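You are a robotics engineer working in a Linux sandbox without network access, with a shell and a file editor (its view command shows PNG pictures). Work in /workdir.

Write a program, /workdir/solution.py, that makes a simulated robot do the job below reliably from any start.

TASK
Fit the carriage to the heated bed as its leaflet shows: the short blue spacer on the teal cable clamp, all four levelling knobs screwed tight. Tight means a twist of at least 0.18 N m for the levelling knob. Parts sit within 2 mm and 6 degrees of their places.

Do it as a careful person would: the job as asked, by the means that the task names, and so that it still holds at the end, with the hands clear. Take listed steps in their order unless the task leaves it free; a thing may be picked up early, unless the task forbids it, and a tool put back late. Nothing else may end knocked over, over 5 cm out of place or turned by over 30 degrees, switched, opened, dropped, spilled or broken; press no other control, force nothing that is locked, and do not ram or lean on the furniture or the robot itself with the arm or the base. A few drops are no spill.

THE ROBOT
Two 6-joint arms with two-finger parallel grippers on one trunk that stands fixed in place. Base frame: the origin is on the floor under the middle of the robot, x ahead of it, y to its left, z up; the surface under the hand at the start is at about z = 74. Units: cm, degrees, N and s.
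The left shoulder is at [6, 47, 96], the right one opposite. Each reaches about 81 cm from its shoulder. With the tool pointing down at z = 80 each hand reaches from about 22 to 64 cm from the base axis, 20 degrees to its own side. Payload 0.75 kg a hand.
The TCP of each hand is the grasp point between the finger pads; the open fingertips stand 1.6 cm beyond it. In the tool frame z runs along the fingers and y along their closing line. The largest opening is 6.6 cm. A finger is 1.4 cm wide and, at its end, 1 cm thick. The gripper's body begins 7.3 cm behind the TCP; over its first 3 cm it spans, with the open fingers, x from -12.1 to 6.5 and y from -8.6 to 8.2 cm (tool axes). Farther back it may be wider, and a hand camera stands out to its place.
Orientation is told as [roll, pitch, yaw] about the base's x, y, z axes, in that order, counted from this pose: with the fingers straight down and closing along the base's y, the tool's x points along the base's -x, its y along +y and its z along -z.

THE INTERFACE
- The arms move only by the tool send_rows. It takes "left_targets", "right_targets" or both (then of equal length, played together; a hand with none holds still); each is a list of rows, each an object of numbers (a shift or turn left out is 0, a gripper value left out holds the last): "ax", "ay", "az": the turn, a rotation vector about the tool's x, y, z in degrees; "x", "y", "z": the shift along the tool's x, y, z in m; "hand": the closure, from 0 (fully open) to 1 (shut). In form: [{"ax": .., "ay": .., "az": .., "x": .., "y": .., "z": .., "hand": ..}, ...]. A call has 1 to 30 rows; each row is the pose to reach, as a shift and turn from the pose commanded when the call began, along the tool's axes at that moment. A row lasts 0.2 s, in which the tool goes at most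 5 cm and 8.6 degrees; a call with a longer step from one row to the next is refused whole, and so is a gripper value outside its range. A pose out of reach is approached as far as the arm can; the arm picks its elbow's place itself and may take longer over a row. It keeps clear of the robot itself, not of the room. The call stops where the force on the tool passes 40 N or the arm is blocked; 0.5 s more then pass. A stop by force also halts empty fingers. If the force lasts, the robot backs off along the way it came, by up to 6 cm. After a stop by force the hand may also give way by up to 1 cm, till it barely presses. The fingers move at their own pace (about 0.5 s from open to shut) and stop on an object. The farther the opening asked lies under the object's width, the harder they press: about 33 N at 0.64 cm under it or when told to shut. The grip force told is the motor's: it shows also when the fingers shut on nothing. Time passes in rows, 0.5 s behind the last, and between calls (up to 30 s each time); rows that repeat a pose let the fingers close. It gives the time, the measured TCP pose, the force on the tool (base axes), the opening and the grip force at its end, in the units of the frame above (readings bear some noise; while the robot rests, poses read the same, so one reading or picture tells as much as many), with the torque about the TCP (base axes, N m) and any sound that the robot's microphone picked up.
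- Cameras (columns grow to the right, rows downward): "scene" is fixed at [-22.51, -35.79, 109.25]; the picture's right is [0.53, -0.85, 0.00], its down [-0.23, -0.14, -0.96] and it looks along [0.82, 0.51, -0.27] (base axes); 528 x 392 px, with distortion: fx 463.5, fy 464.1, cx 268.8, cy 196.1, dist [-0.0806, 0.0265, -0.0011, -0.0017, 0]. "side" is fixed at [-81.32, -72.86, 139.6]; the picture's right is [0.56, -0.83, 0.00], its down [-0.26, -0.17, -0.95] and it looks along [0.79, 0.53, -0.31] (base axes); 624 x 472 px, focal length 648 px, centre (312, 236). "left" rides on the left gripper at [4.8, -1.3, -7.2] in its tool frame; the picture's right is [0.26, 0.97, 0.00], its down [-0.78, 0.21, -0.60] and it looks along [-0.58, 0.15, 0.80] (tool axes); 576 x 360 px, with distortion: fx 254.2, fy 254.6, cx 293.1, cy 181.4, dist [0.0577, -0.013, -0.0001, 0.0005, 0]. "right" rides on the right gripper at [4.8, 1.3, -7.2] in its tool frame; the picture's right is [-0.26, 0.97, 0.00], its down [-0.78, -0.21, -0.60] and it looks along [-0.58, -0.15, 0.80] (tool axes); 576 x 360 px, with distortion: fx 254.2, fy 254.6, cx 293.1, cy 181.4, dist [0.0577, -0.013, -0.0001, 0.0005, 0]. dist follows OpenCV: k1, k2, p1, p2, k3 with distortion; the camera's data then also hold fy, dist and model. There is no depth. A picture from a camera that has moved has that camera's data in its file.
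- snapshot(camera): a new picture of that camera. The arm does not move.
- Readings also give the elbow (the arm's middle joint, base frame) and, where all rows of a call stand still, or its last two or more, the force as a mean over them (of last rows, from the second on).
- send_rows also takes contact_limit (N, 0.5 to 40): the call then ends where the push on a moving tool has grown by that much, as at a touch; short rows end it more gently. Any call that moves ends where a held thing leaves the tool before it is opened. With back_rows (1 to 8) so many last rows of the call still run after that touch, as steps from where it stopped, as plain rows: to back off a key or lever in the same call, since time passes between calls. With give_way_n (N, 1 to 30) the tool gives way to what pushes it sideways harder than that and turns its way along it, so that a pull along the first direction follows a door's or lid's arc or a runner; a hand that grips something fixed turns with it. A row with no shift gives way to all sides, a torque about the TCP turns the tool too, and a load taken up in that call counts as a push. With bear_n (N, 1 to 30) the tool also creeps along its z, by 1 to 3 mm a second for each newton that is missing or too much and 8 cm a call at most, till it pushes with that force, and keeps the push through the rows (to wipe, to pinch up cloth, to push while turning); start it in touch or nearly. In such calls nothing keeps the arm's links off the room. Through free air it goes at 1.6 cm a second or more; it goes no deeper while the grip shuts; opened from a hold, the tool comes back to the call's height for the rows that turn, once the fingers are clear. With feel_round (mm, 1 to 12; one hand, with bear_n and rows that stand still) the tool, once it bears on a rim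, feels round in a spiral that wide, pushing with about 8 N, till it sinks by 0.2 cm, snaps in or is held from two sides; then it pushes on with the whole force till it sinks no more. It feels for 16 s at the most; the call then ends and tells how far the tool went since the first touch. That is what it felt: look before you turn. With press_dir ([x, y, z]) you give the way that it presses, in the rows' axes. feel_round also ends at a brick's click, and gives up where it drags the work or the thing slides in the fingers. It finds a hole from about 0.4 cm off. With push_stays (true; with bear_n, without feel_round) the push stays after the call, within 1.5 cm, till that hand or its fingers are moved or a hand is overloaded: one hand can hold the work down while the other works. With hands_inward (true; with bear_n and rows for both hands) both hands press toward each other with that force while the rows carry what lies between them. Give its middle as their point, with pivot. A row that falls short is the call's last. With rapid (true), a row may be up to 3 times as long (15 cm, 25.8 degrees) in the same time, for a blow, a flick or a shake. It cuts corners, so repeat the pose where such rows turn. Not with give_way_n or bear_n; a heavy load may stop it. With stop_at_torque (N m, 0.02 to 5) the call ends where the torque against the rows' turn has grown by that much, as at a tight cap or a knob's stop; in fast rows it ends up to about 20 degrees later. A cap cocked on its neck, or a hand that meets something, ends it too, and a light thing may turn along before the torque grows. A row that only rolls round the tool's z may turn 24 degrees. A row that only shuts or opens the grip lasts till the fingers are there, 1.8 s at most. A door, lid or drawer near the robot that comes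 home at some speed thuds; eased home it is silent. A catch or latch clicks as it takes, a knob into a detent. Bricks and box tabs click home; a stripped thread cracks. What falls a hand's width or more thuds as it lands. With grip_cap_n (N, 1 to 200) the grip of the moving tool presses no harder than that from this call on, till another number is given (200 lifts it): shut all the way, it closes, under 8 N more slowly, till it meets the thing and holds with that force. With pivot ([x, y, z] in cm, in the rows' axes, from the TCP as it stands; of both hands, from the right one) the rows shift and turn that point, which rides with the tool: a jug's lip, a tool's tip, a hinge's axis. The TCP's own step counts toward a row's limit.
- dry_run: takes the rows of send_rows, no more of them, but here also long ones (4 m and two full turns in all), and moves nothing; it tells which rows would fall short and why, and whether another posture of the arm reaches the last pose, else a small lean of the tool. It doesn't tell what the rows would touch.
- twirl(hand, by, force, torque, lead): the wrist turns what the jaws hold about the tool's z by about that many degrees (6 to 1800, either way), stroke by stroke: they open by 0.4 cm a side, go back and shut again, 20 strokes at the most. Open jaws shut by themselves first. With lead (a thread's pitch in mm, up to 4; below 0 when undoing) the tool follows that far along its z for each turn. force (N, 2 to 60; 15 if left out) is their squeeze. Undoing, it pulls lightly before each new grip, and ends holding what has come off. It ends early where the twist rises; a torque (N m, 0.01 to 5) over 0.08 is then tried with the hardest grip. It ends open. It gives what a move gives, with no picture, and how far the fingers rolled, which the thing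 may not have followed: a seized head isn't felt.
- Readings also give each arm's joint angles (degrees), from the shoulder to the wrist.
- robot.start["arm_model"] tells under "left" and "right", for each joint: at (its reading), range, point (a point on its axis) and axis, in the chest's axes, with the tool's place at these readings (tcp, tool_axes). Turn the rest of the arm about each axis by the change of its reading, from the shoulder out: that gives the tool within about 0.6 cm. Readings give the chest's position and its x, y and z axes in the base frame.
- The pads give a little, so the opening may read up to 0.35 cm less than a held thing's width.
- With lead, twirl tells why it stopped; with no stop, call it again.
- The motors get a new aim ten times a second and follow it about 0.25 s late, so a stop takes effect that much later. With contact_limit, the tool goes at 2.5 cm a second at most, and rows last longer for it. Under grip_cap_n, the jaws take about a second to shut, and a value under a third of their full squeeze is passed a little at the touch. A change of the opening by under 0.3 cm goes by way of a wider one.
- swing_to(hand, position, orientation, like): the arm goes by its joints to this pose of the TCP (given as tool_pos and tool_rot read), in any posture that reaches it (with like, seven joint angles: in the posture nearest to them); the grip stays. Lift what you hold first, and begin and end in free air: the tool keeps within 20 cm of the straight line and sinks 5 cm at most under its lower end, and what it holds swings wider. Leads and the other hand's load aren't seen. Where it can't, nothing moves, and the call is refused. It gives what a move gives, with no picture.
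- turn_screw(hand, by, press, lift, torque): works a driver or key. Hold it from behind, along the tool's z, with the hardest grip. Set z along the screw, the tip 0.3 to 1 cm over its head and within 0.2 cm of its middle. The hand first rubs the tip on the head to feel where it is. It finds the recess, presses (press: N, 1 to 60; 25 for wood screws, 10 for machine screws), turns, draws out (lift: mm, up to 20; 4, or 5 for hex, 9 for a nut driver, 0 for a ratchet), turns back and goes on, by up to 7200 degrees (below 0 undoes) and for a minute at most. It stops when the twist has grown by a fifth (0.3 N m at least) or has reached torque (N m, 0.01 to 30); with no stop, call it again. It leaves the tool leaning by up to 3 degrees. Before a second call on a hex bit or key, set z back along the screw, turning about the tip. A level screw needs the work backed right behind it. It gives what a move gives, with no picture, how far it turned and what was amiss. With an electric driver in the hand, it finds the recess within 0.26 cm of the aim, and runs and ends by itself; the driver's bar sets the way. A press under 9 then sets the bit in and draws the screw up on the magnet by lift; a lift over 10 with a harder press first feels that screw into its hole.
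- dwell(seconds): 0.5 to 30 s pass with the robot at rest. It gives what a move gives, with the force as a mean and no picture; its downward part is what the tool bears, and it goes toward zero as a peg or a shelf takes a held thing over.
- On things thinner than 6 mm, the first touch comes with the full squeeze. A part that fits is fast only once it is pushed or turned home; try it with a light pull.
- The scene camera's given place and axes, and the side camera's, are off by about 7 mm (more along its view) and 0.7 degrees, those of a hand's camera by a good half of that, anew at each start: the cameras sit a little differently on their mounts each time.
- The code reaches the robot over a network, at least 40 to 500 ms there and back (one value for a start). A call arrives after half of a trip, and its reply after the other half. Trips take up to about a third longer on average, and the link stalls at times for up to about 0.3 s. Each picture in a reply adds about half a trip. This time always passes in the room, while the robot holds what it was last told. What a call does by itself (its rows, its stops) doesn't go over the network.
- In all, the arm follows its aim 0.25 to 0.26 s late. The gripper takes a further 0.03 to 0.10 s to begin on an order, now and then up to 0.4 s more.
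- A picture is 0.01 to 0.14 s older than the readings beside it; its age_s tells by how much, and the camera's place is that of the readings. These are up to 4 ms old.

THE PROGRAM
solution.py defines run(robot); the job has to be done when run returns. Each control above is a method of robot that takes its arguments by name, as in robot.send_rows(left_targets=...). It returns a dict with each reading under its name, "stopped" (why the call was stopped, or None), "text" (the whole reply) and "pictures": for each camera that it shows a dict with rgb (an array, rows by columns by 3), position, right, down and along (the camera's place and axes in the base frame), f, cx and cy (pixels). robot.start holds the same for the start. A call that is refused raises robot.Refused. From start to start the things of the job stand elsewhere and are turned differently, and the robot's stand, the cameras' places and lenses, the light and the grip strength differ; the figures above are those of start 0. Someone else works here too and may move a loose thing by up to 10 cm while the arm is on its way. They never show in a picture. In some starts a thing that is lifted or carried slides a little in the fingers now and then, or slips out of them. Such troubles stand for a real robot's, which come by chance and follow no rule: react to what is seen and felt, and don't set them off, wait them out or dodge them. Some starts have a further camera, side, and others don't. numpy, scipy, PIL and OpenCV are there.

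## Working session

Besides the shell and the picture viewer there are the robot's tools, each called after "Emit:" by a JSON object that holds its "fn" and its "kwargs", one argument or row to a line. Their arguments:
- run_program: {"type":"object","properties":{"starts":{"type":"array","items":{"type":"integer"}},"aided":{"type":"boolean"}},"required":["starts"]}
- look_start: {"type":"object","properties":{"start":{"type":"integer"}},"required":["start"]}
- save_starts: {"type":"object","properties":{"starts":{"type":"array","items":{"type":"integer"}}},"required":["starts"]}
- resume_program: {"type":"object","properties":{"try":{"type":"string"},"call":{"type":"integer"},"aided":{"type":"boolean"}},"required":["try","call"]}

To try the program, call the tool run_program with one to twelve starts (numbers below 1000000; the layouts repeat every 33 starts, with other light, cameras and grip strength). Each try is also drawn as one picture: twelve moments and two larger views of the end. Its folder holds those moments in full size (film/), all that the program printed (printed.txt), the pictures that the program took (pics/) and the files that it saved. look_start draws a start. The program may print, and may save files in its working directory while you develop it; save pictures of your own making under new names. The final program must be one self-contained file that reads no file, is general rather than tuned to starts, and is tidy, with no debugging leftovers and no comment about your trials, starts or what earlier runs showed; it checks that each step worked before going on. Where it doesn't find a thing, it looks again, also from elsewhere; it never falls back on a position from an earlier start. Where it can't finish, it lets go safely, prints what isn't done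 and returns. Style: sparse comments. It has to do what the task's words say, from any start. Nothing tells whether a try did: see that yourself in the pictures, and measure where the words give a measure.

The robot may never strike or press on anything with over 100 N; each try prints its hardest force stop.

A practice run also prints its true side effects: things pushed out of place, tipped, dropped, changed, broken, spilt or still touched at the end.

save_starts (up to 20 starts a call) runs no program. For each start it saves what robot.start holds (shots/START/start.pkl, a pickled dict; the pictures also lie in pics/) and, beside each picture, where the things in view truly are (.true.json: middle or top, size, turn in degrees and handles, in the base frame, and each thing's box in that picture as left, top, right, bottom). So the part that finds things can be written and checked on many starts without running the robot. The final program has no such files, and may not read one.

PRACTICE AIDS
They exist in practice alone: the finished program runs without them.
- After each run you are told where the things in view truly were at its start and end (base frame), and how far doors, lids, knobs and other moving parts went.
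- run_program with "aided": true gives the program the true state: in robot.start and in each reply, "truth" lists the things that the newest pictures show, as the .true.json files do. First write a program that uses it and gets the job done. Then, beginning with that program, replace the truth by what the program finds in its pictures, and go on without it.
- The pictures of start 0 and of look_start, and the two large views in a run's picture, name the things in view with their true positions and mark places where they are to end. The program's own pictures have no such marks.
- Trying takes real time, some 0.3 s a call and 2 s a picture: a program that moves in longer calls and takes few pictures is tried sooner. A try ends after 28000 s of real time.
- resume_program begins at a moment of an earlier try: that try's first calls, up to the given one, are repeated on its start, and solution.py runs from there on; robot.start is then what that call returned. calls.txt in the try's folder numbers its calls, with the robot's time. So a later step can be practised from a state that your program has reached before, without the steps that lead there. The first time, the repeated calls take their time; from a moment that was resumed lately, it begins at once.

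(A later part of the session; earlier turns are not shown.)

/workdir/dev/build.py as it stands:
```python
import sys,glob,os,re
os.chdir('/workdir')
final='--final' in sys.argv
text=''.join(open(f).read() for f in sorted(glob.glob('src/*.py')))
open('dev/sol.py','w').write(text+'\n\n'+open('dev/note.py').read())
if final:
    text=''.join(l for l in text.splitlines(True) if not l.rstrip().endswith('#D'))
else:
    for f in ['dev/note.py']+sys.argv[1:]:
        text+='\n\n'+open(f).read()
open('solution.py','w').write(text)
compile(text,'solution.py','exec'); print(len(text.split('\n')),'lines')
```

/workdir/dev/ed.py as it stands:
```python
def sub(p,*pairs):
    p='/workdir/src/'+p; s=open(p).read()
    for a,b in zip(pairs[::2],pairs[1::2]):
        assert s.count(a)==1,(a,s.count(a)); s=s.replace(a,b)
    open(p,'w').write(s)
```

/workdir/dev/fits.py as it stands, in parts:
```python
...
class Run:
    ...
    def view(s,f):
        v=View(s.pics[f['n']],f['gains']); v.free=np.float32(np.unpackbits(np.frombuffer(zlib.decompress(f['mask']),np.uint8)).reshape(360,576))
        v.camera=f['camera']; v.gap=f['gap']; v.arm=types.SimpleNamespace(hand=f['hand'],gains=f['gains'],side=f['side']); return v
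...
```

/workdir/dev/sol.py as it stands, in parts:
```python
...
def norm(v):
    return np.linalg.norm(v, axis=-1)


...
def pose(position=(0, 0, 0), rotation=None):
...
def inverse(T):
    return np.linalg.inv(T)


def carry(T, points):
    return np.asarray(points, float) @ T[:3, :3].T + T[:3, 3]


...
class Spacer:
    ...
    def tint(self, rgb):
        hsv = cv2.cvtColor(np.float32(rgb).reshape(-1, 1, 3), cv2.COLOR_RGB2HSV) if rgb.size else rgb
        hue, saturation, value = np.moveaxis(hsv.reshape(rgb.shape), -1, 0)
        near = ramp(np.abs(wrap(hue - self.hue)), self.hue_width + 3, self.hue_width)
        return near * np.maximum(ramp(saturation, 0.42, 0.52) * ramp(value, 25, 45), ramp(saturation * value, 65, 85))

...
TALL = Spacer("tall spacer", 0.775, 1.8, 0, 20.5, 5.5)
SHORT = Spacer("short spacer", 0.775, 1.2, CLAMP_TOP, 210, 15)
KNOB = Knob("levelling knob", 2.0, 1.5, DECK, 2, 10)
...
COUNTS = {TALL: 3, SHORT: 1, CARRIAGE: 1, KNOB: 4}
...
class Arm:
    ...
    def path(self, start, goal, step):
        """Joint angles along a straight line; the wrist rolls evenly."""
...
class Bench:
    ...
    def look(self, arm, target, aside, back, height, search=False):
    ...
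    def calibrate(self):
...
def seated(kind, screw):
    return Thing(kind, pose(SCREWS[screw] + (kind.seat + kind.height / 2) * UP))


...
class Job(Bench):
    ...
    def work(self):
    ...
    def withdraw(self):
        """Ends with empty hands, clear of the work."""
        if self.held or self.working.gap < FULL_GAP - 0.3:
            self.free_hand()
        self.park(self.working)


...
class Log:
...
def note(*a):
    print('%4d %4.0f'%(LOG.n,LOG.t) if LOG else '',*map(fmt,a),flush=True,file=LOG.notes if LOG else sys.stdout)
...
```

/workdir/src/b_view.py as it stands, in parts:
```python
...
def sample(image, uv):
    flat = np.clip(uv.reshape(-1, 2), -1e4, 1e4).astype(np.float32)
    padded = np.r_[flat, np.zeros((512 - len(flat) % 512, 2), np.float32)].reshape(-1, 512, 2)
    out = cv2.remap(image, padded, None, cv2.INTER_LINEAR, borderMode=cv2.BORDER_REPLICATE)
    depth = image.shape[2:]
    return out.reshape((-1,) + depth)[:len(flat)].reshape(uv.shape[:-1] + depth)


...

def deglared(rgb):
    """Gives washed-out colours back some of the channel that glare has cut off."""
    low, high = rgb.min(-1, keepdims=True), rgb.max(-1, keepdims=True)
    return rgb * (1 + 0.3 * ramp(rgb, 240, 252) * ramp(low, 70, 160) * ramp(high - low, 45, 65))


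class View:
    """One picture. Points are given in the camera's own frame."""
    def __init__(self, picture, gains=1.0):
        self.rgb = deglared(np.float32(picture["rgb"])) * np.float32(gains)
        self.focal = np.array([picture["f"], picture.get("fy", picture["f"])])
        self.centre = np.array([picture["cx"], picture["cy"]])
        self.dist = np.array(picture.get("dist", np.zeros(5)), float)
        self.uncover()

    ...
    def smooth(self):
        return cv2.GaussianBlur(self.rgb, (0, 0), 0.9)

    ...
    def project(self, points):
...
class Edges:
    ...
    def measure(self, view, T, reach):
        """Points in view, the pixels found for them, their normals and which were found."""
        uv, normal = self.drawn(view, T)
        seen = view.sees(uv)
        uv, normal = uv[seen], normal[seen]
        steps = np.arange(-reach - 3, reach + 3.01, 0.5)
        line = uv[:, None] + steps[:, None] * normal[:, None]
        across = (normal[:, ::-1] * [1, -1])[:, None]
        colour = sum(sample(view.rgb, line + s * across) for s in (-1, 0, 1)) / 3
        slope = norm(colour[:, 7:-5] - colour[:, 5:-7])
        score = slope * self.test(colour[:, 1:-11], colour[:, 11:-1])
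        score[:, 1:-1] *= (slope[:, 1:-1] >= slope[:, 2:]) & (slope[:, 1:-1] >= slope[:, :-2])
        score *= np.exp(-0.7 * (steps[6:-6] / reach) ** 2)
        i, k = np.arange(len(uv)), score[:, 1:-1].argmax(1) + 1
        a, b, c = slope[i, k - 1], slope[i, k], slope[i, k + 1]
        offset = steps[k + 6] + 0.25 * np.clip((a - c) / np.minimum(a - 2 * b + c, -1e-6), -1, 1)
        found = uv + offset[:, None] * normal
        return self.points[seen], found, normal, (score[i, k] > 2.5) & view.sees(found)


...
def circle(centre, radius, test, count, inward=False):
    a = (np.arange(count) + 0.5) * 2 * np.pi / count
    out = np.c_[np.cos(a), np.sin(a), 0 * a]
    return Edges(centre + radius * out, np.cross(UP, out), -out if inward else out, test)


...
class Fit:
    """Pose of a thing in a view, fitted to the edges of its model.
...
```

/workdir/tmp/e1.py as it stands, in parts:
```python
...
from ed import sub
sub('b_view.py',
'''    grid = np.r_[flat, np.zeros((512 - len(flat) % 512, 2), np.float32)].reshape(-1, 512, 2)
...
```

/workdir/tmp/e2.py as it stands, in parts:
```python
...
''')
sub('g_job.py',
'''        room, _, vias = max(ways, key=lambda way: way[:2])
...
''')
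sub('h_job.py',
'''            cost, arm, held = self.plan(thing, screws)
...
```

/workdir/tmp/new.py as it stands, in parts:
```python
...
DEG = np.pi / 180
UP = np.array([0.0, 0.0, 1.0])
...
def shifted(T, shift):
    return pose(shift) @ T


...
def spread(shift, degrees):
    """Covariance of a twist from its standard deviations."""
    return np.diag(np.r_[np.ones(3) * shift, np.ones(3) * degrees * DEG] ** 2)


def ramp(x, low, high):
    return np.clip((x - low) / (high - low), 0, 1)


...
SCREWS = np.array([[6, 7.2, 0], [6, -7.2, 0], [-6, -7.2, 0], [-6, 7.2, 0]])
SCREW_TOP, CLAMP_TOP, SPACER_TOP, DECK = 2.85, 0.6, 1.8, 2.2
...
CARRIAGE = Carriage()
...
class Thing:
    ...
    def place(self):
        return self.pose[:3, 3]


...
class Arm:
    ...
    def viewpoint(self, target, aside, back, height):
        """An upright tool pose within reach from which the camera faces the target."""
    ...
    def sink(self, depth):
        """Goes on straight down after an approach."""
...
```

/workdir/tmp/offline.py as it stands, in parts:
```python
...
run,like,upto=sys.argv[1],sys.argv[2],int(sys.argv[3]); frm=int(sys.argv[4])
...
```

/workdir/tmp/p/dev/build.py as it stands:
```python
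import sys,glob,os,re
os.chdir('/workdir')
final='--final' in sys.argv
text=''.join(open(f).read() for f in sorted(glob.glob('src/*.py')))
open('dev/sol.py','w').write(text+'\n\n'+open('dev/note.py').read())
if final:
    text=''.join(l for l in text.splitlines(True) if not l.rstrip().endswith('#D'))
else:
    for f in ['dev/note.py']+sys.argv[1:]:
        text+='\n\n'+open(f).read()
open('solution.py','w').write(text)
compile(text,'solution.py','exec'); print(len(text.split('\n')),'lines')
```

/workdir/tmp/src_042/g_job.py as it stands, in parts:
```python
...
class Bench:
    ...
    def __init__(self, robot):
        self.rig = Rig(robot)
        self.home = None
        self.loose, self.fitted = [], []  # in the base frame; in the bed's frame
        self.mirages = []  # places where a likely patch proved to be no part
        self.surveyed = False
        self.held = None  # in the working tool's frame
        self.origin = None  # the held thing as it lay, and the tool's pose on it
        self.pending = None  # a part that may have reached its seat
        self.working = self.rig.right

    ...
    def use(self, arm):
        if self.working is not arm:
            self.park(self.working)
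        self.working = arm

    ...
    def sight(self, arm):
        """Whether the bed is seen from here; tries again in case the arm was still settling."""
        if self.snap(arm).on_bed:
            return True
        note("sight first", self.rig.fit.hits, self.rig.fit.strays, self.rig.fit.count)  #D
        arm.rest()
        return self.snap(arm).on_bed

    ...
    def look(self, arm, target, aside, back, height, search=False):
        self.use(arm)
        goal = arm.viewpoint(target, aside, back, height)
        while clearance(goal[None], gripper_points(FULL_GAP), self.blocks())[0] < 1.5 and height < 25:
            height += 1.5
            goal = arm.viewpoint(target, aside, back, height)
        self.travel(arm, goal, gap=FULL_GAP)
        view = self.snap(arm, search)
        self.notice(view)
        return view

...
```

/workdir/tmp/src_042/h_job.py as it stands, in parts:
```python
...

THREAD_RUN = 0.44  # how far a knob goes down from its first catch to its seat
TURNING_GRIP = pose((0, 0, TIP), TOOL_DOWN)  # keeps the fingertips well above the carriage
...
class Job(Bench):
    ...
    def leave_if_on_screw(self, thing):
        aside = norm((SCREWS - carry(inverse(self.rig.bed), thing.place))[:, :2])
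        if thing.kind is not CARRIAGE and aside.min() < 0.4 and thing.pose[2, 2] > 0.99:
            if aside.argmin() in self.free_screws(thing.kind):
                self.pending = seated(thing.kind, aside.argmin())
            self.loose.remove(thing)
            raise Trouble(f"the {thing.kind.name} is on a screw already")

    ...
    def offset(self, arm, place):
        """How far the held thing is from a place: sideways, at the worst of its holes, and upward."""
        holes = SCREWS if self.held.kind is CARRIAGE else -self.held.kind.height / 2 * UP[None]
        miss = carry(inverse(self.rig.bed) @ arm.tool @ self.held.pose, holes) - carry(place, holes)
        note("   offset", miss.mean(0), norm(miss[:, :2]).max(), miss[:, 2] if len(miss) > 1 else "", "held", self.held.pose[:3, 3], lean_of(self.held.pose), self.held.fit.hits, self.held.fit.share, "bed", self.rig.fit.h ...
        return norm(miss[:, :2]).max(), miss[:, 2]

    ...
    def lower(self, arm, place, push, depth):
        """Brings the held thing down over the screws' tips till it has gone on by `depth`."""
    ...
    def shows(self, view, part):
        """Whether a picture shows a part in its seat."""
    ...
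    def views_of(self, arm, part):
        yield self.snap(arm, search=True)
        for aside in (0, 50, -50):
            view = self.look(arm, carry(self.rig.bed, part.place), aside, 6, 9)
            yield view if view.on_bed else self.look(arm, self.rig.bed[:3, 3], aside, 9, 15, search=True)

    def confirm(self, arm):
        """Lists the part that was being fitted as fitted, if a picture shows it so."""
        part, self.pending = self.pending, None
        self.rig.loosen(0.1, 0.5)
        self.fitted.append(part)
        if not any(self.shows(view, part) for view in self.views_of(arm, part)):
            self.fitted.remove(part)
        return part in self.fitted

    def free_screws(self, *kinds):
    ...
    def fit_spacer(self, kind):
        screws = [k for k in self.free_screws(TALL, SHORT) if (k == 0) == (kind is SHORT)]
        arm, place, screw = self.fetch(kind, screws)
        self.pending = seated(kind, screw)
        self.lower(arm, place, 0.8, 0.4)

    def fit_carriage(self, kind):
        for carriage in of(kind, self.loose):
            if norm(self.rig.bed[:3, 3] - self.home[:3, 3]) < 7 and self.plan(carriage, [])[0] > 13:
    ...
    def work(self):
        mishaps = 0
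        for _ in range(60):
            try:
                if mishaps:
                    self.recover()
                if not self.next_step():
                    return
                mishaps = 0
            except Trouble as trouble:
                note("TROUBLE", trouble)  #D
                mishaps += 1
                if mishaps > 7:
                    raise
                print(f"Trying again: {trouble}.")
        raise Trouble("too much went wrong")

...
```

View /workdir/tmp/m3.png

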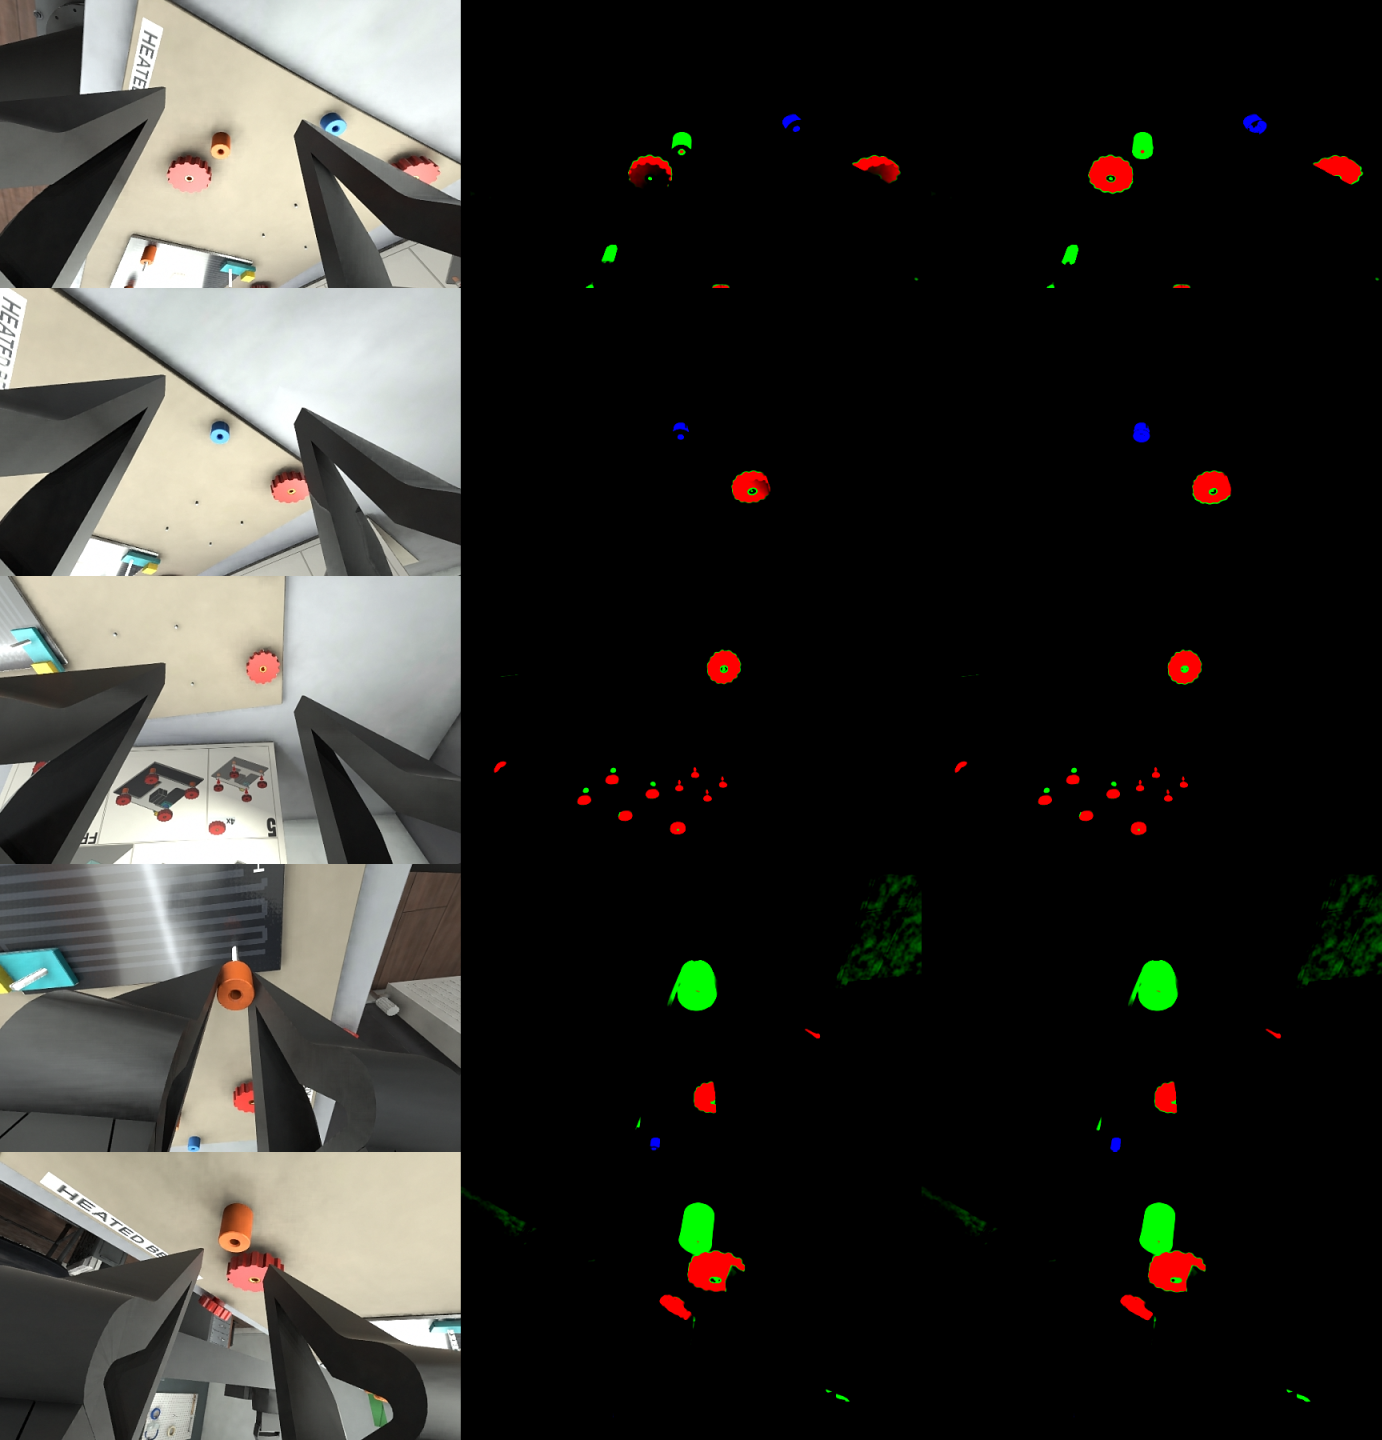

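```bash
cd /workdir; cat > tmp/regr.py <<'E'
import sys,glob,os,pickle,json,zlib,numpy as np,cv2
sys.path.insert(0,'tmp'); import old,new
from multiprocessing import Pool
np.set_printoptions(suppress=True,precision=3,linewidth=200)
def load(f):
    with open(f,'rb') as h:
        while True:
            try: yield pickle.load(h)
            except Exception: return
def one(run):
    ns=[int(l.split()[0]) for l in open(run+'/calls.txt') if l.strip().endswith('snapshot')]
    fs=[f for f in sorted(glob.glob(run+'/pics/*.png'),key=lambda f:int(os.path.basename(f).split('_')[0])) if not os.path.basename(f).startswith('000')]
    if len(ns)!=len(fs): return []
    files=dict(zip(ns,fs)); last={}; out=[]
    for f in load(run+'/fits.pkl'):
        key=(f['n'],f['name'])
        if f['n'] in files and f['share']>0.45 and (key not in last or f['share']>last[key]['share']): last[key]=f
    for (n,name),f in last.items():
        p=json.load(open(files[n][:-3]+'json')); p['rgb']=cv2.imread(files[n])[...,::-1]; r=[]
        for m in(old,new):
            model={'tall spacer':m.TALL.model,'short spacer':m.SHORT.model,'levelling knob':m.KNOB.model,'bed_model.<locals>.model':m.BARE,'assembled_model.<locals>.<lambda>':m.ASSEMBLED}.get(name)
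            if model is None: break
            v=m.View(p,f['gains']); v.free=np.float32(np.unpackbits(np.frombuffer(zlib.decompress(f['mask']),np.uint8)).reshape(360,576))
            r.append(m.Fit(v,f['frame'],model,f['guess'],f['doubt'],f['reaches']))
        if r: out.append((name[:12],r[0].share,r[1].share,np.linalg.norm(r[0].pose[:3,3]-r[1].pose[:3,3]),run[5:],n))
    return out
runs={}
for r in sorted(glob.glob('runs/*/fits.pkl')): runs[r.split('start')[1]]=os.path.dirname(r)
res=sum(Pool(2).map(one,list(runs.values())),[])
for name in sorted({r[0] for r in res}):
    a=np.array([r[1:4] for r in res if r[0]==name]); p=[0,1,10,50,90,99,100]
    print(name,len(a),'dshare',np.percentile(a[:,1]-a[:,0],p),'move',np.percentile(a[:,2],[90,99,100]))
for r in sorted(res,key=lambda r:r[2]-r[1])[:5]+sorted(res,key=lambda r:-r[3])[:5]: print(r[0],np.array(r[1:4]),r[4:])
E
time python3 tmp/regr.py; ls runs/*/log.pkl | tail -2; python3 tmp/offline.py 042_start3028 041_start2022 202 120 2>&1 | grep -v REFINE | cut -c1-220 | tail -20
```

```text
assembled_mo 756 dshare [-0.034 -0.012  0.     0.     0.     0.009  0.188] move [0.    0.012 0.095]
bed_model.<l 886 dshare [-0.107 -0.036  0.     0.     0.     0.021  0.339] move [0.004 0.048 2.429]
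levelling kn 1321 dshare [-0.366 -0.029  0.     0.     0.     0.088  0.257] move [0.003 0.056 0.217]
short spacer 186 dshare [-0.145 -0.002  0.     0.     0.     0.016  0.016] move [0.    0.027 0.051]
tall spacer 435 dshare [-0.143 -0.053  0.     0.     0.     0.025  0.087] move [0.004 0.122 0.22 ]
levelling kn [0.808 0.442 0.015] ('039_start2028', 359)
levelling kn [0.981 0.625 0.024] ('030_start211', 589)
short spacer [0.952 0.806 0.051] ('030_start205', 125)
tall spacer [0.957 0.814 0.061] ('030_start205', 54)
tall spacer [0.971 0.829 0.043] ('030_start205', 78)
bed_model.<l [0.043 0.061 2.429] ('030_start200', 26)
bed_model.<l [0.039 0.034 1.822] ('030_start200', 11)
bed_model.<l [0.121 0.137 0.971] ('030_start208', 11)
bed_model.<l [0.833 0.726 0.599] ('030_start205', 54)
bed_model.<l [0.143 0.143 0.492] ('030_start205', 26)
runs/041_start2022/log.pkl
runs/041_start2041/log.pkl
  File "/workdir/dev/sol.py", line 1978, in next_step
    {CARRIAGE: self.fit_carriage, KNOB: self.fit_knob}.get(kind, self.fit_spacer)(kind)
    ~~~~~~~~~~~~~~~~~~~~~~~~~~~~~~~~~~~~~~~~~~~~~~~~~~~~~~~~~~~~~~~~~~~~~~~~~~~~~^^^^^^
  File "/workdir/dev/sol.py", line 1801, in fit_spacer
    arm, place, screw = self.fetch(kind, screws)
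                        ~~~~~~~~~~^^^^^^^^^^^^^^
  File "/workdir/dev/sol.py", line 1647, in fetch
    self.inspect(arm, thing)
    ~~~~~~~~~~~~^^^^^^^^^^^^
  File "/workdir/dev/sol.py", line 1467, in inspect
    views = [self.masked(self.look(arm, thing.place, aside, back, height)) for aside in (45, -45)]
                         ~~~~~~~~~^^^^^^^^^^^^^^^^^^^^^^^^^^^^^^^^^^^^^^^
  File "/workdir/dev/sol.py", line 1354, in look
    view = self.snap(arm, search)
  File "/workdir/dev/sol.py", line 1306, in snap
    view = arm.snap()
  File "/workdir/tmp/offline.py", line 20, in snap
    assert a.side in f,(f,a.side)
           ^^^^^^^^^^^
AssertionError: ('runs/042_start3028/pics/196_left.png', 'right')
real	2m9.113s
user	3m19.940s
sys	0m12.724s
```

```bash
cd /workdir; grep -h -B3 -A0 "confirm.*spacer" runs/041_start20*/notes.txt | grep offset | awk 'NR%1==0' | cut -c1-190 | head -40; cat runs/042_start3006/printed.txt; grep -c . runs/042_start3006/calls.txt; cat dev/inject.py
```

```text
 104  246    offset [-0.01  0.02  0.42] 0.03  held [0.26 0.01 1.2 ] -6.04 19 0.79 bed 104 0.97 F [ 1.3 -1.8  3. ] TRUE [35.5, 7.9, 79.4] y79 t179 TRUE [41.8, 0.7, 76.5] y-90 t0
 106  249    offset [-0.04  0.06 -1.02] 0.07  held [0.13 0.03 1.5 ] -4.79 20 0.80 bed 86 0.96 F [ 2.4 -2.1  2. ] TRUE [35.4, 7.9, 78.3] y79 t179 TRUE [41.8, 0.6, 76.5] y-90 t0
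 152  364    offset [0.08 0.01 0.55] 0.08  held [0.25 0.02 1.1 ] -0.66 24 0.80 bed 136 0.92 F [1.4 2.2 3.8] TRUE [35.5, -6.5, 79.5] y67 t1 TRUE [41.8, 0.7, 76.5] y-90 t0
 154  368    offset [-0.01 -0.   -1.03] 0.01  held [0.25 0.02 1.11] -0.52 26 0.84 bed 99 0.84 F [0.2 0.8 3.9] TRUE [35.4, -6.5, 77.9] y67 t1 TRUE [41.8, 0.7, 76.5] y-90 t0
 184  453    offset [-0.23 -0.06 -2.89] 0.24  held [ 0.55 -0.    1.53] 42.16 18 0.67 bed 63 0.70 F [2.6 3.5 8.4] TRUE [47.1, -6.7, 76.2] y-153 t0 TRUE [41.6, 0.6, 76.5] y-91 t0
 228  578    offset [ 0.01  0.07 -2.2 ] 0.07  held [0.37 0.02 1.31] 10.28 15 0.56 bed 73 0.86 F [-1.4  0.9  7.8] TRUE [47.6, 7.8, 76.5] y-149 t1 TRUE [41.9, 0.7, 76.5] y-91 t0
  81  165    offset [ 0.07 -0.02  0.5 ] 0.07  held [ 0.34 -0.    0.88] -1.86 24 0.89 bed 99 0.93 F [ 2.  -1.   3.5] TRUE [35.6, 7.7, 79.4] y-2 t2 TRUE [41.9, 0.5, 76.5] y-90 t0
  83  168    offset [-0.02 -0.02 -0.89] 0.03  held [ 0.35 -0.01  0.86] -1.90 22 0.81 bed 72 0.90 F [0.9 0.  4.1] TRUE [35.5, 7.7, 78.0] y-2 t2 TRUE [41.9, 0.5, 76.5] y-90 t0
 104  210    offset [-0.01  0.03  0.47] 0.03  held [0.28 0.01 1.26] 24.79 25 0.83 bed 100 0.93 F [ 2.4 -1.5  3.6] TRUE [35.5, -6.6, 79.5] y-50 t1 TRUE [41.9, 0.5, 76.5] y-90 t0
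 106  214    offset [-0.03 -0.03 -0.8 ] 0.04  held [0.29 0.01 1.25] 24.90 25 0.83 bed 104 0.97 F [ 1.7 -2.8  3.4] TRUE [35.5, -6.7, 78.3] y-50 t1 TRUE [41.9, 0.5, 76.5] y-90 t0
 128  257    offset [ 0.02 -0.02  0.43] 0.03  held [0.3  0.02 1.41] 30.92 28 0.88 bed 63 0.94 F [-0.1 -0.2  2.7] TRUE [47.5, -6.7, 79.5] y-170 t1 TRUE [41.9, 0.5, 76.5] y-90 t0
 130  261    offset [ 0.01 -0.05 -0.66] 0.05  held [0.3  0.02 1.41] 30.83 29 0.91 bed 66 0.92 F [ 2.8 -2.9  3.5] TRUE [47.5, -6.7, 78.4] y-170 t1 TRUE [41.9, 0.5, 76.5] y-90 t0
 168  352    offset [-0.01  0.01  0.49] 0.02  held [0.24 0.05 1.68] 0.59 25 0.78 bed 146 0.93 F [ 0.1 -1.2  3.1] TRUE [47.7, 7.8, 79.8] y19 t10 TRUE [41.9, 0.5, 76.5] y-90 t0
 170  356    offset [ 0.11 -0.06 -0.46] 0.12  held [0.31 0.03 1.52] -1.34 25 0.78 bed 132 0.90 F [ 4.6 -2.9  6.5] TRUE [47.7, 7.7, 78.6] y19 t10 TRUE [41.9, 0.5, 76.5] y-90 t0
 248  519    offset [-0.17 -0.03  0.86] 0.18  held [0.34 0.02 1.39] 8.54 26 0.81 bed 109 0.96 F [ 1.5 -1.4  3.7] TRUE [47.2, 7.6, 79.6] y-110 t0 TRUE [41.8, 0.5, 76.5] y-90 t0
 250  522    offset [-0.12  0.01  0.46] 0.12  held [0.31 0.01 1.4 ] 24.16 23 0.77 bed 109 0.96 F [ 2.5 -2.   2.7] TRUE [47.4, 7.7, 79.2] y-110 t2 TRUE [41.8, 0.5, 76.5] y-90 t0
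 252  526    offset [-0.14 -0.04 -0.8 ] 0.14  held [0.34 0.01 1.34] 19.66 22 0.76 bed 96 0.93 F [ 2.2 -1.   3.2] TRUE [47.4, 7.7, 77.9] y-111 t2 TRUE [41.8, 0.5, 76.5] y-90 t0
  91  183    offset [ 0.01 -0.02  0.37] 0.03  held [0.46 0.   1.04] -0.38 19 0.86 bed 147 0.99 F [-1.1  1.   3. ] TRUE [35.6, 7.7, 79.3] y-37 t1 TRUE [41.9, 0.5, 76.5] y-90 t0
  93  186    offset [-0.01 -0.   -0.98] 0.01  held [0.34 0.03 1.3 ] 1.23 19 0.83 bed 127 0.98 F [ 1.3 -1.6  3.6] TRUE [35.5, 7.6, 78.3] y-37 t1 TRUE [41.9, 0.5, 76.5] y-90 t0
 114  229    offset [-0.   -0.02  0.11] 0.02  held [0.32 0.02 1.26] 16.56 19 0.90 bed 167 0.89 F [-1.6  3.7  3. ] TRUE [35.5, -6.7, 79.2] y85 t2 TRUE [41.9, 0.5, 76.5] y-90 t0
 116  232    offset [-0.07 -0.03 -0.69] 0.08  held [0.32 0.02 1.25] 16.49 20 0.95 bed 127 0.74 F [-2.5  5.1  2.5] TRUE [35.5, -6.7, 78.3] y85 t2 TRUE [41.9, 0.5, 76.5] y-90 t0
 138  277    offset [0.03 0.23 0.19] 0.23  held [0.4  0.01 1.37] 32.24 18 1.00 bed 67 0.94 F [-2.4  2.5  3.3] TRUE [47.5, -6.5, 79.2] y-69 t0 TRUE [41.9, 0.5, 76.5] y-90 t0
 140  281    offset [-0.05  0.09  0.19] 0.10  held [0.4  0.01 1.37] 32.37 18 1.00 bed 72 0.97 F [-2.4  2.9  1.6] TRUE [47.4, -6.6, 79.1] y-68 t0 TRUE [41.9, 0.5, 76.5] y-90 t0
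 142  283    offset [ 0.    0.01 -0.42] 0.01  held [0.4  0.01 1.37] 32.83 18 1.00 bed 70 0.96 F [-6.5  8.2  5. ] TRUE [47.5, -6.7, 78.6] y-69 t0 TRUE [41.9, 0.5, 76.5] y-90 t0
 183  375    offset [-0.04 -0.01  0.37] 0.04  held [0.39 0.   1.4 ] 9.79 26 0.93 bed 106 0.85 F [-0.2  1.   2.4] TRUE [47.6, 7.6, 79.0] y-50 t1 TRUE [41.9, 0.4, 76.5] y-90 t0
 185  378    offset [ 0.02 -0.05 -0.5 ] 0.06  held [0.37 0.   1.44] 9.65 23 0.82 bed 100 0.83 F [ 1.9 -1.9  4.6] TRUE [47.6, 7.6, 78.2] y-50 t1 TRUE [42.0, 0.4, 76.5] y-90 t0
Trying again: the tall spacer is no longer there.
Trying again: the levelling knob wasn't caught (0.00 cm).
The carriage is fitted and all four knobs are tight.
720
plain_bring, plain_lies, plain_refine = Job.bring, Job.lies, Rig.refine
INJ = dict(done=[], blind=False, n=0)
def bring(job, arm, place, in_doubt=False):
    INJ['blind'] = False
    plain_bring(job, arm, place, in_doubt)
    kind = job.held.kind
    if job.pending and not in_doubt and INJ['done'].count(kind.name) < (2 if kind is KNOB else 1):
        INJ['done'].append(kind.name); INJ['n'] += 1; INJ['blind'] = True
        job.rig.bed = job.rig.bed @ pose((0, TRACE_PITCH * (-1) ** INJ['n'], 0))
        note('INJECT', kind.name)
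def refine(rig, view, hits=28):
    return True if INJ['blind'] else plain_refine(rig, view, hits)
def regrip(job, arm, plain=Job.regrip):
    if INJ['blind']: note('PASSED BLIND')
    INJ['blind'] = False
    plain(job, arm)
def let_go(job, arm, plain=Job.let_go):
    if INJ['blind']: note('LET GO BLIND')
    INJ['blind'] = False
    plain(job, arm)
Job.bring, Rig.refine, Job.regrip, Job.let_go = bring, refine, regrip, let_go
```

```bash
cd /workdir; cat > tmp/regv.py <<'E'
import sys,glob,os,pickle,json,zlib,numpy as np,cv2
sys.path.insert(0,'tmp'); import old,new
def load(f):
    with open(f,'rb') as h:
        while True:
            try: yield pickle.load(h)
            except Exception: return
rows=[]
for spec in sys.argv[1:]:
    run,n,nm=spec.split(':'); run='runs/'+run; n=int(n)
    ns=[int(l.split()[0]) for l in open(run+'/calls.txt') if l.strip().endswith('snapshot')]
    fs=[f for f in sorted(glob.glob(run+'/pics/*.png'),key=lambda f:int(os.path.basename(f).split('_')[0])) if not os.path.basename(f).startswith('000')]
    files=dict(zip(ns,fs)); f=max((f for f in load(run+'/fits.pkl') if f['n']==n and f['name'].startswith(nm)),key=lambda f:f['share'])
    p=json.load(open(files[n][:-3]+'json')); p['rgb']=cv2.imread(files[n])[...,::-1]; row=[]
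    print(spec,f['who'],f['gains'],f['reaches'],f['share'])
    for m in(old,new):
        kind={'tall spacer':m.TALL,'short spacer':m.SHORT,'levelling knob':m.KNOB}.get(f['name'])
        model=kind.model if kind else m.BARE
        v=m.View(p,f['gains']); v.free=np.float32(np.unpackbits(np.frombuffer(zlib.decompress(f['mask']),np.uint8)).reshape(360,576))
        fit=m.Fit(v,f['frame'],model,f['guess'],f['doubt'],f['reaches']); T=f['frame']@fit.pose
        marks=[e.measure(v,T,2) for e in model(m.inverse(T)[:3,3],2)]
        pts,found,nor,good=(np.concatenate(x) for x in zip(*marks)); uv=v.project(m.carry(T,pts))
        c=uv.mean(0); s=max(30,np.abs(uv-c).max()*1.2); k=175/s
        M=np.array([[k,0,175-k*c[0]],[0,k,175-k*c[1]]]); im=cv2.warpAffine(np.uint8(np.clip(v.rgb*.85,0,255)),M,(350,350))
        t=cv2.warpAffine(np.uint8(255*np.dstack([q.tint(v.rgb) for q in(m.KNOB,m.TALL,m.SHORT)])),M,(350,350))
        for u,fo,g in zip(uv,found,good): cv2.circle(im,tuple(int(x) for x in (u-c)*k+175),2,(0,255,0) if g and np.linalg.norm(u-fo)<1 else (0,0,255),-1)
        row+=[im,t]
    rows.append(np.hstack(row))
cv2.imwrite('tmp/m3.png',np.vstack(rows)[...,::-1])
E
python3 tmp/regv.py 039_start2028:359:lev 030_start211:589:lev 030_start205:125:short 030_start205:54:tall
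```

```text
039_start2028:359:lev ['<genexpr>', 'fit', 'refit_held', 'snap', 'pick', 'fetch', 'fit_knob'] [1.12314954 1.10485233 1.08614986] (3, 2, 2) 0.8076923076923077
030_start211:589:lev ['<genexpr>', 'fit', 'inspect', 'fetch', 'fit_knob', 'next_step', 'work'] [0.79818576 0.84249708 0.84285714] (3, 2, 2) 0.9807692307692307
030_start205:125:short ['fit', 'inspect', 'fetch', 'fit_spacer', 'next_step', 'work', 'run'] [0.91322572 0.8983217  0.82516355] (12, 8, 5, 3, 2, 2) 0.9516129032258065
030_start205:54:tall ['fit', 'inspect', 'fetch', 'fit_spacer', 'next_step', 'work', 'run'] [0.91322572 0.8983217  0.82516355] (12, 8, 5, 3, 2, 2) 1.0
```

View /workdir/tmp/m3.png

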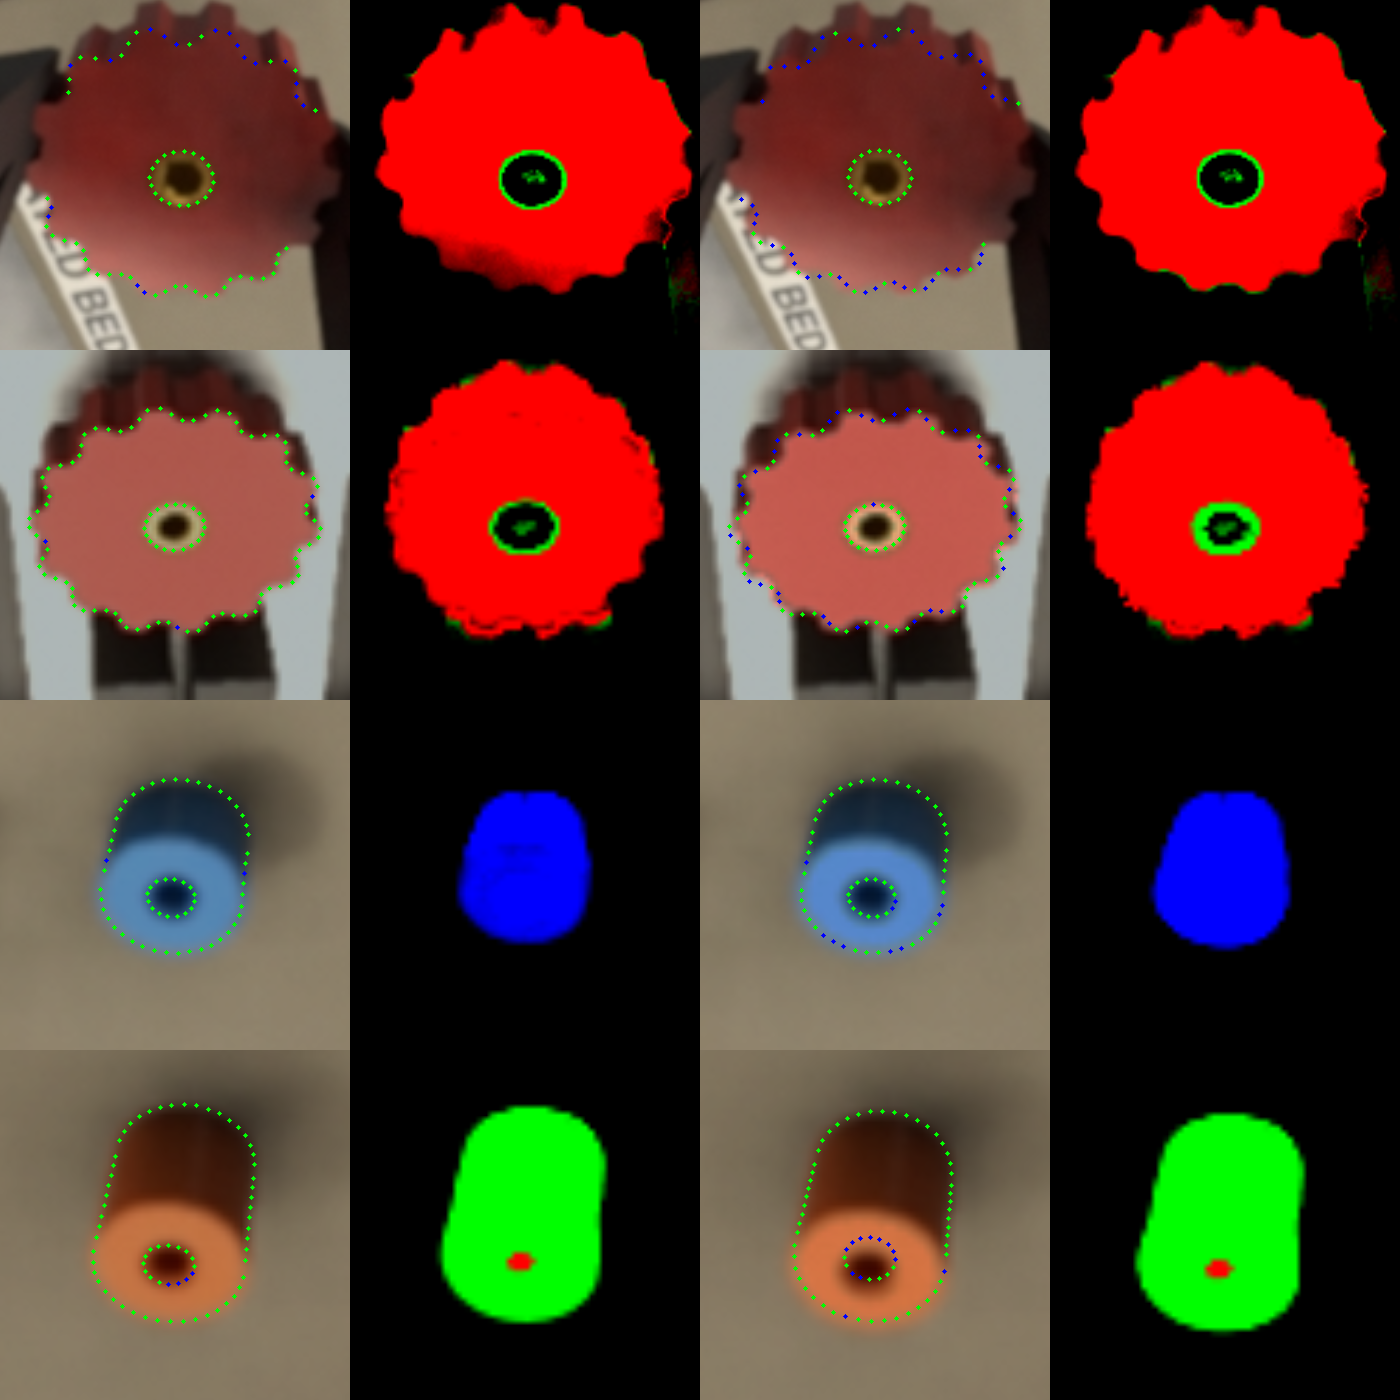

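```bash
cd /workdir; python3 - <<'E'
import sys; sys.path.insert(0,'dev')
from ed import sub
sub('b_view.py','''def deglared(rgb):
    """Gives washed-out colours back some of the channel that glare has cut off."""
''','''def glare(rgb):
    """Factors that give washed-out colours back some of the channel that was cut off."""
''','''    return rgb * (1 + 0.3 * ramp(rgb, 240, 252) * ramp(low, 70, 160) * ramp(high - low, 45, 65))
''','''    return 1 + 0.3 * ramp(rgb, 240, 252) * ramp(low, 70, 160) * ramp(high - low, 45, 65)
''','''        self.rgb = deglared(np.float32(picture["rgb"])) * np.float32(gains)
''','''        raw = np.float32(picture["rgb"])
        self.rgb, self.glare = raw * np.float32(gains), glare(raw)
''','''cv2.GaussianBlur(self.rgb, (0, 0), 0.9)''','''cv2.GaussianBlur(self.rgb * self.glare, (0, 0), 0.9)''',
'''        score = slope * self.test(''','''        colour *= sample(view.glare, line)
        score = slope * self.test(''')

sub('g_job.py','''        self.surveyed = False
''','''        self.surveyed = False
        self.mishaps = 0  # since the last step that worked
''','''        self.use(arm)
        goal = arm.viewpoint(target, aside, back, height)
''','''        self.use(arm)
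        aside += (0, 0, 30, -30)[self.mishaps % 4]  # other light and other things in the way
        goal = arm.viewpoint(target, aside, back, height)
''')
sub('h_job.py','''        mishaps = 0
        for _ in range(60):
            try:
                if mishaps:
''','''        for _ in range(60):
            try:
                if self.mishaps:
''','''                mishaps = 0
            except''','''                self.mishaps = 0
            except''','''                mishaps += 1
                if mishaps > 7:''','''                self.mishaps += 1
                if self.mishaps > 11:''',
'''        aside = norm((SCREWS - carry(inverse(self.rig.bed), thing.place))[:, :2])
        if thing.kind is not CARRIAGE and aside.min() < 0.4 and thing.pose[2, 2] > 0.99:
''','''        place = carry(inverse(self.rig.bed), thing.place)
        aside = norm((SCREWS - place)[:, :2])
        low = thing.kind is KNOB or thing.kind is not CARRIAGE and place[2] < 2.1
        if low and aside.min() < 0.4 and thing.pose[2, 2] > 0.99:
''',
'''        if not any(self.shows(view, part) for view in self.views_of(arm, part)):
            self.fitted.remove(part)
        return part in self.fitted
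''','''        for view in self.views_of(arm, part):
            if self.shows(view, part):
                return True
            if part.kind in (TALL, SHORT) and self.jammed(view, part):
                break
        self.fitted.remove(part)
        return False

    def jammed(self, view, spacer):
        """Whether a picture shows a spacer stuck on its screw's tip; it is then the next to be picked."""
        tip = shifted(spacer.pose, (SCREW_TOP - 0.5 - spacer.kind.seat) * UP)
        fit = spacer.kind.fit(view, inverse(view.camera) @ self.rig.bed, tip, spread([0.2, 0.2, 0.3], 10))
        note("jammed?", fit.twist * np.repeat([1, 1 / DEG], 3), fit.hits, fit.share)  #D
        if not view.on_bed or fit.share < 0.6 or norm(fit.twist[:3]) > 0.7:
            return False
        self.loose.append(Thing(spacer.kind, self.rig.bed @ fit.pose))
        self.loose[-1].range, self.loose[-1].tries = 0, -1
        return True
''',
'''        self.lower(arm, place, 0.8, 0.4)
''','''        self.lower(arm, place, 0.8, 0.4)
        arm.sink(max(self.offset(arm, place)[1].max() + GUIDED, 0))
        self.sight(arm); self.offset(arm, place)  #D
''',
'''THREAD_RUN =''','''GUIDED = 1.6  # a spacer let go less far down its screw can tilt and jam
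THREAD_RUN =''')
E
python3 dev/build.py --final; cp solution.py tmp/new.py; cp tmp/final_042.py solution.py; python3 tmp/regv.py 030_start205:125:short 030_start205:54:tall; time python3 tmp/regr.py; grep -n "snapshot" runs/042_start3021/calls.txt | sed -n 20,34p; ls runs/042_start3021/pics/*.png | sed -n 24,40p | xargs -n1 basename | tr '\n' ' '
```

```text
2019 lines
030_start205:125:short ['fit', 'inspect', 'fetch', 'fit_spacer', 'next_step', 'work', 'run'] [0.91322572 0.8983217  0.82516355] (12, 8, 5, 3, 2, 2) 0.9516129032258065
030_start205:54:tall ['fit', 'inspect', 'fetch', 'fit_spacer', 'next_step', 'work', 'run'] [0.91322572 0.8983217  0.82516355] (12, 8, 5, 3, 2, 2) 1.0
assembled_mo 756 dshare [-0.002  0.     0.     0.     0.     0.     0.211] move [0.    0.001 0.038]
bed_model.<l 886 dshare [-0.053  0.     0.     0.     0.     0.006  0.339] move [0.    0.003 1.138]
levelling kn 1321 dshare [-0.366 -0.019  0.     0.     0.     0.092  0.297] move [0.001 0.033 0.109]
short spacer 186 dshare [-0.016  0.     0.     0.     0.     0.016  0.032] move [0.    0.017 0.042]
tall spacer 435 dshare [-0.033  0.     0.     0.     0.     0.014  0.087] move [0.    0.009 0.022]
levelling kn [0.808 0.442 0.015] ('039_start2028', 359)
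levelling kn [0.49  0.404 0.109] ('030_start200', 563)
bed_model.<l [1.    0.947 0.002] ('030_start211', 61)
levelling kn [0.971 0.933 0.053] ('030_start209', 627)
tall spacer [0.8   0.767 0.001] ('030_start202', 92)
bed_model.<l [0.039 0.04  1.138] ('030_start200', 11)
levelling kn [0.49  0.404 0.109] ('030_start200', 563)
levelling kn [0.747 0.962 0.106] ('041_start2041', 525)
levelling kn [0.602 0.671 0.072] ('039_start2028', 619)
levelling kn [0.725 0.963 0.068] ('041_start2041', 527)
45:45 76.5 s snapshot
47:47 79.2 s snapshot
49:49 82.3 s snapshot
51:51 86.8 s snapshot
54:54 93.4 s snapshot
57:57 101.6 s snapshot
61:61 109.0 s snapshot
64:64 116.7 s snapshot
66:66 120.2 s snapshot
68:68 123.7 s snapshot
70:70 126.4 s snapshot
74:74 130.5 s snapshot
77:77 138.4 s snapshot
79:79 142.5 s snapshot
82:82 149.6 s snapshot
056_left.png 058_left.png 061_left.png 063_left.png 067_left.png 071_left.png 076_left.png 080_left.png 083_left.png 085_left.png 087_left.png 092_left.png 096_left.png 098_left.png 102_left.png 108_left.png 111_left.png 
real	2m6.493s
user	3m21.035s
sys	0m8.641s
```

```bash
cd /workdir; cat > dev/jam.py <<'E'
def run(robot):
    import traceback
    robot=Log(robot,0)
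    try:
        job=Job(robot); job.calibrate(); job.loose=[]
        t=max((t for t in robot.truth if t['name']=='tall spacer'),key=lambda t:t['centre'][2]); note('JAM',t)
        k=norm((carry(job.rig.bed,SCREWS)-t['centre'])[:,:2]).argmin()
        job.use(job.rig.left); job.surveyed=True; job.look(job.working,carry(job.rig.bed,SCREWS[k]),0,6,9); job.loose=[]
        job.pending=seated(TALL,k); job.mishaps=1
        COUNTS.update({TALL:2}); [COUNTS.pop(c) for c in(CARRIAGE,)]; COUNTS[SHORT]=COUNTS[KNOB]=0
        job.missing=lambda kind:0
        job.work(); job.withdraw(); note('END')
    except Exception as e: note('FAILED',traceback.format_exc()); print('FAILED',repr(e))
E
python3 dev/build.py dev/jam.py; grep -n "snapshot" runs/042_start3009/calls.txt | sed -n 26,36p; ls runs/042_start3009/pics/*.png | sed -n 30,40p | xargs -n1 basename | tr '\n' ' '
```

```text
2138 lines
61:61 121.8 s snapshot
64:64 129.9 s snapshot
66:66 133.8 s snapshot
68:68 137.8 s snapshot
70:70 141.4 s snapshot
74:74 146.4 s snapshot
76:76 151.4 s snapshot
78:78 156.1 s snapshot
81:81 163.5 s snapshot
86:86 172.4 s snapshot
88:88 176.2 s snapshot
078_left.png 082_left.png 085_left.png 087_left.png 090_left.png 094_left.png 097_left.png 099_left.png 103_left.png 109_left.png 111_left.png 
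```

Emit:
{"fn": "resume_program", "kwargs": {
  "try": "042_start3021",
  "call": 74,
  "aided": true
}}

```text
start 3021: the program ran to its end; ended at 199 s after 41 calls; force stops 0; side effects: none; picture: runs/049_start3021/film.png
truly, at the start (base frame, cm): tall spacer middle [52.5, 29.7, 75.7], turned -167.0 degrees; tall spacer middle [66.2, 27.1, 74.9], turned -129.0 degrees; tall spacer middle [30.9, 24.3, 74.9], turned 71.0 degrees; short spacer middle [40.6, 21.4, 75.4], turned -66.0 degrees; bed carriage middle [45.8, -29.5, 76.4], turned 32.0 degrees; levelling knob middle [34.9, 16.8, 75.5], turned 27.0 degrees; levelling knob middle [47.2, 31.1, 75.5], turned 177.0 degrees; levelling knob middle [46.8, 19.8, 75.5], turned 39.0 degrees; levelling knob middle [60.4, 5.7, 75.5], turned -126.0 degrees; heated bed middle [46.9, 0.5, 76.5], turned -90.0 degrees; heated bed kit board middle [49.0, 0.5, 74.9], turned -90.0 degrees
truly, at the end (base frame, cm): tall spacer middle [52.5, 29.7, 75.7], turned -167.0 degrees; tall spacer middle [66.2, 27.1, 74.9], turned -129.0 degrees; tall spacer middle [40.5, 7.7, 76.2], turned 169.0 degrees; short spacer middle [40.6, 21.4, 75.4], turned -66.0 degrees; bed carriage middle [45.8, -29.5, 76.4], turned 32.0 degrees; levelling knob middle [34.9, 16.8, 75.5], turned 27.0 degrees; levelling knob middle [47.2, 31.1, 75.5], turned 177.0 degrees; levelling knob middle [46.8, 19.8, 75.5], turned 39.0 degrees; levelling knob middle [60.4, 5.7, 75.5], turned -126.0 degrees; heated bed middle [46.9, 0.5, 76.5], turned -90.0 degrees; heated bed kit board middle [49.0, 0.5, 74.9], turned -90.0 degrees; heated bed leaflet middle [82.4, -2.2, 87.3], turned -91.0 degrees
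FAILED AttributeError("Can't get local object 'run.<locals>.<lambda>'")
```

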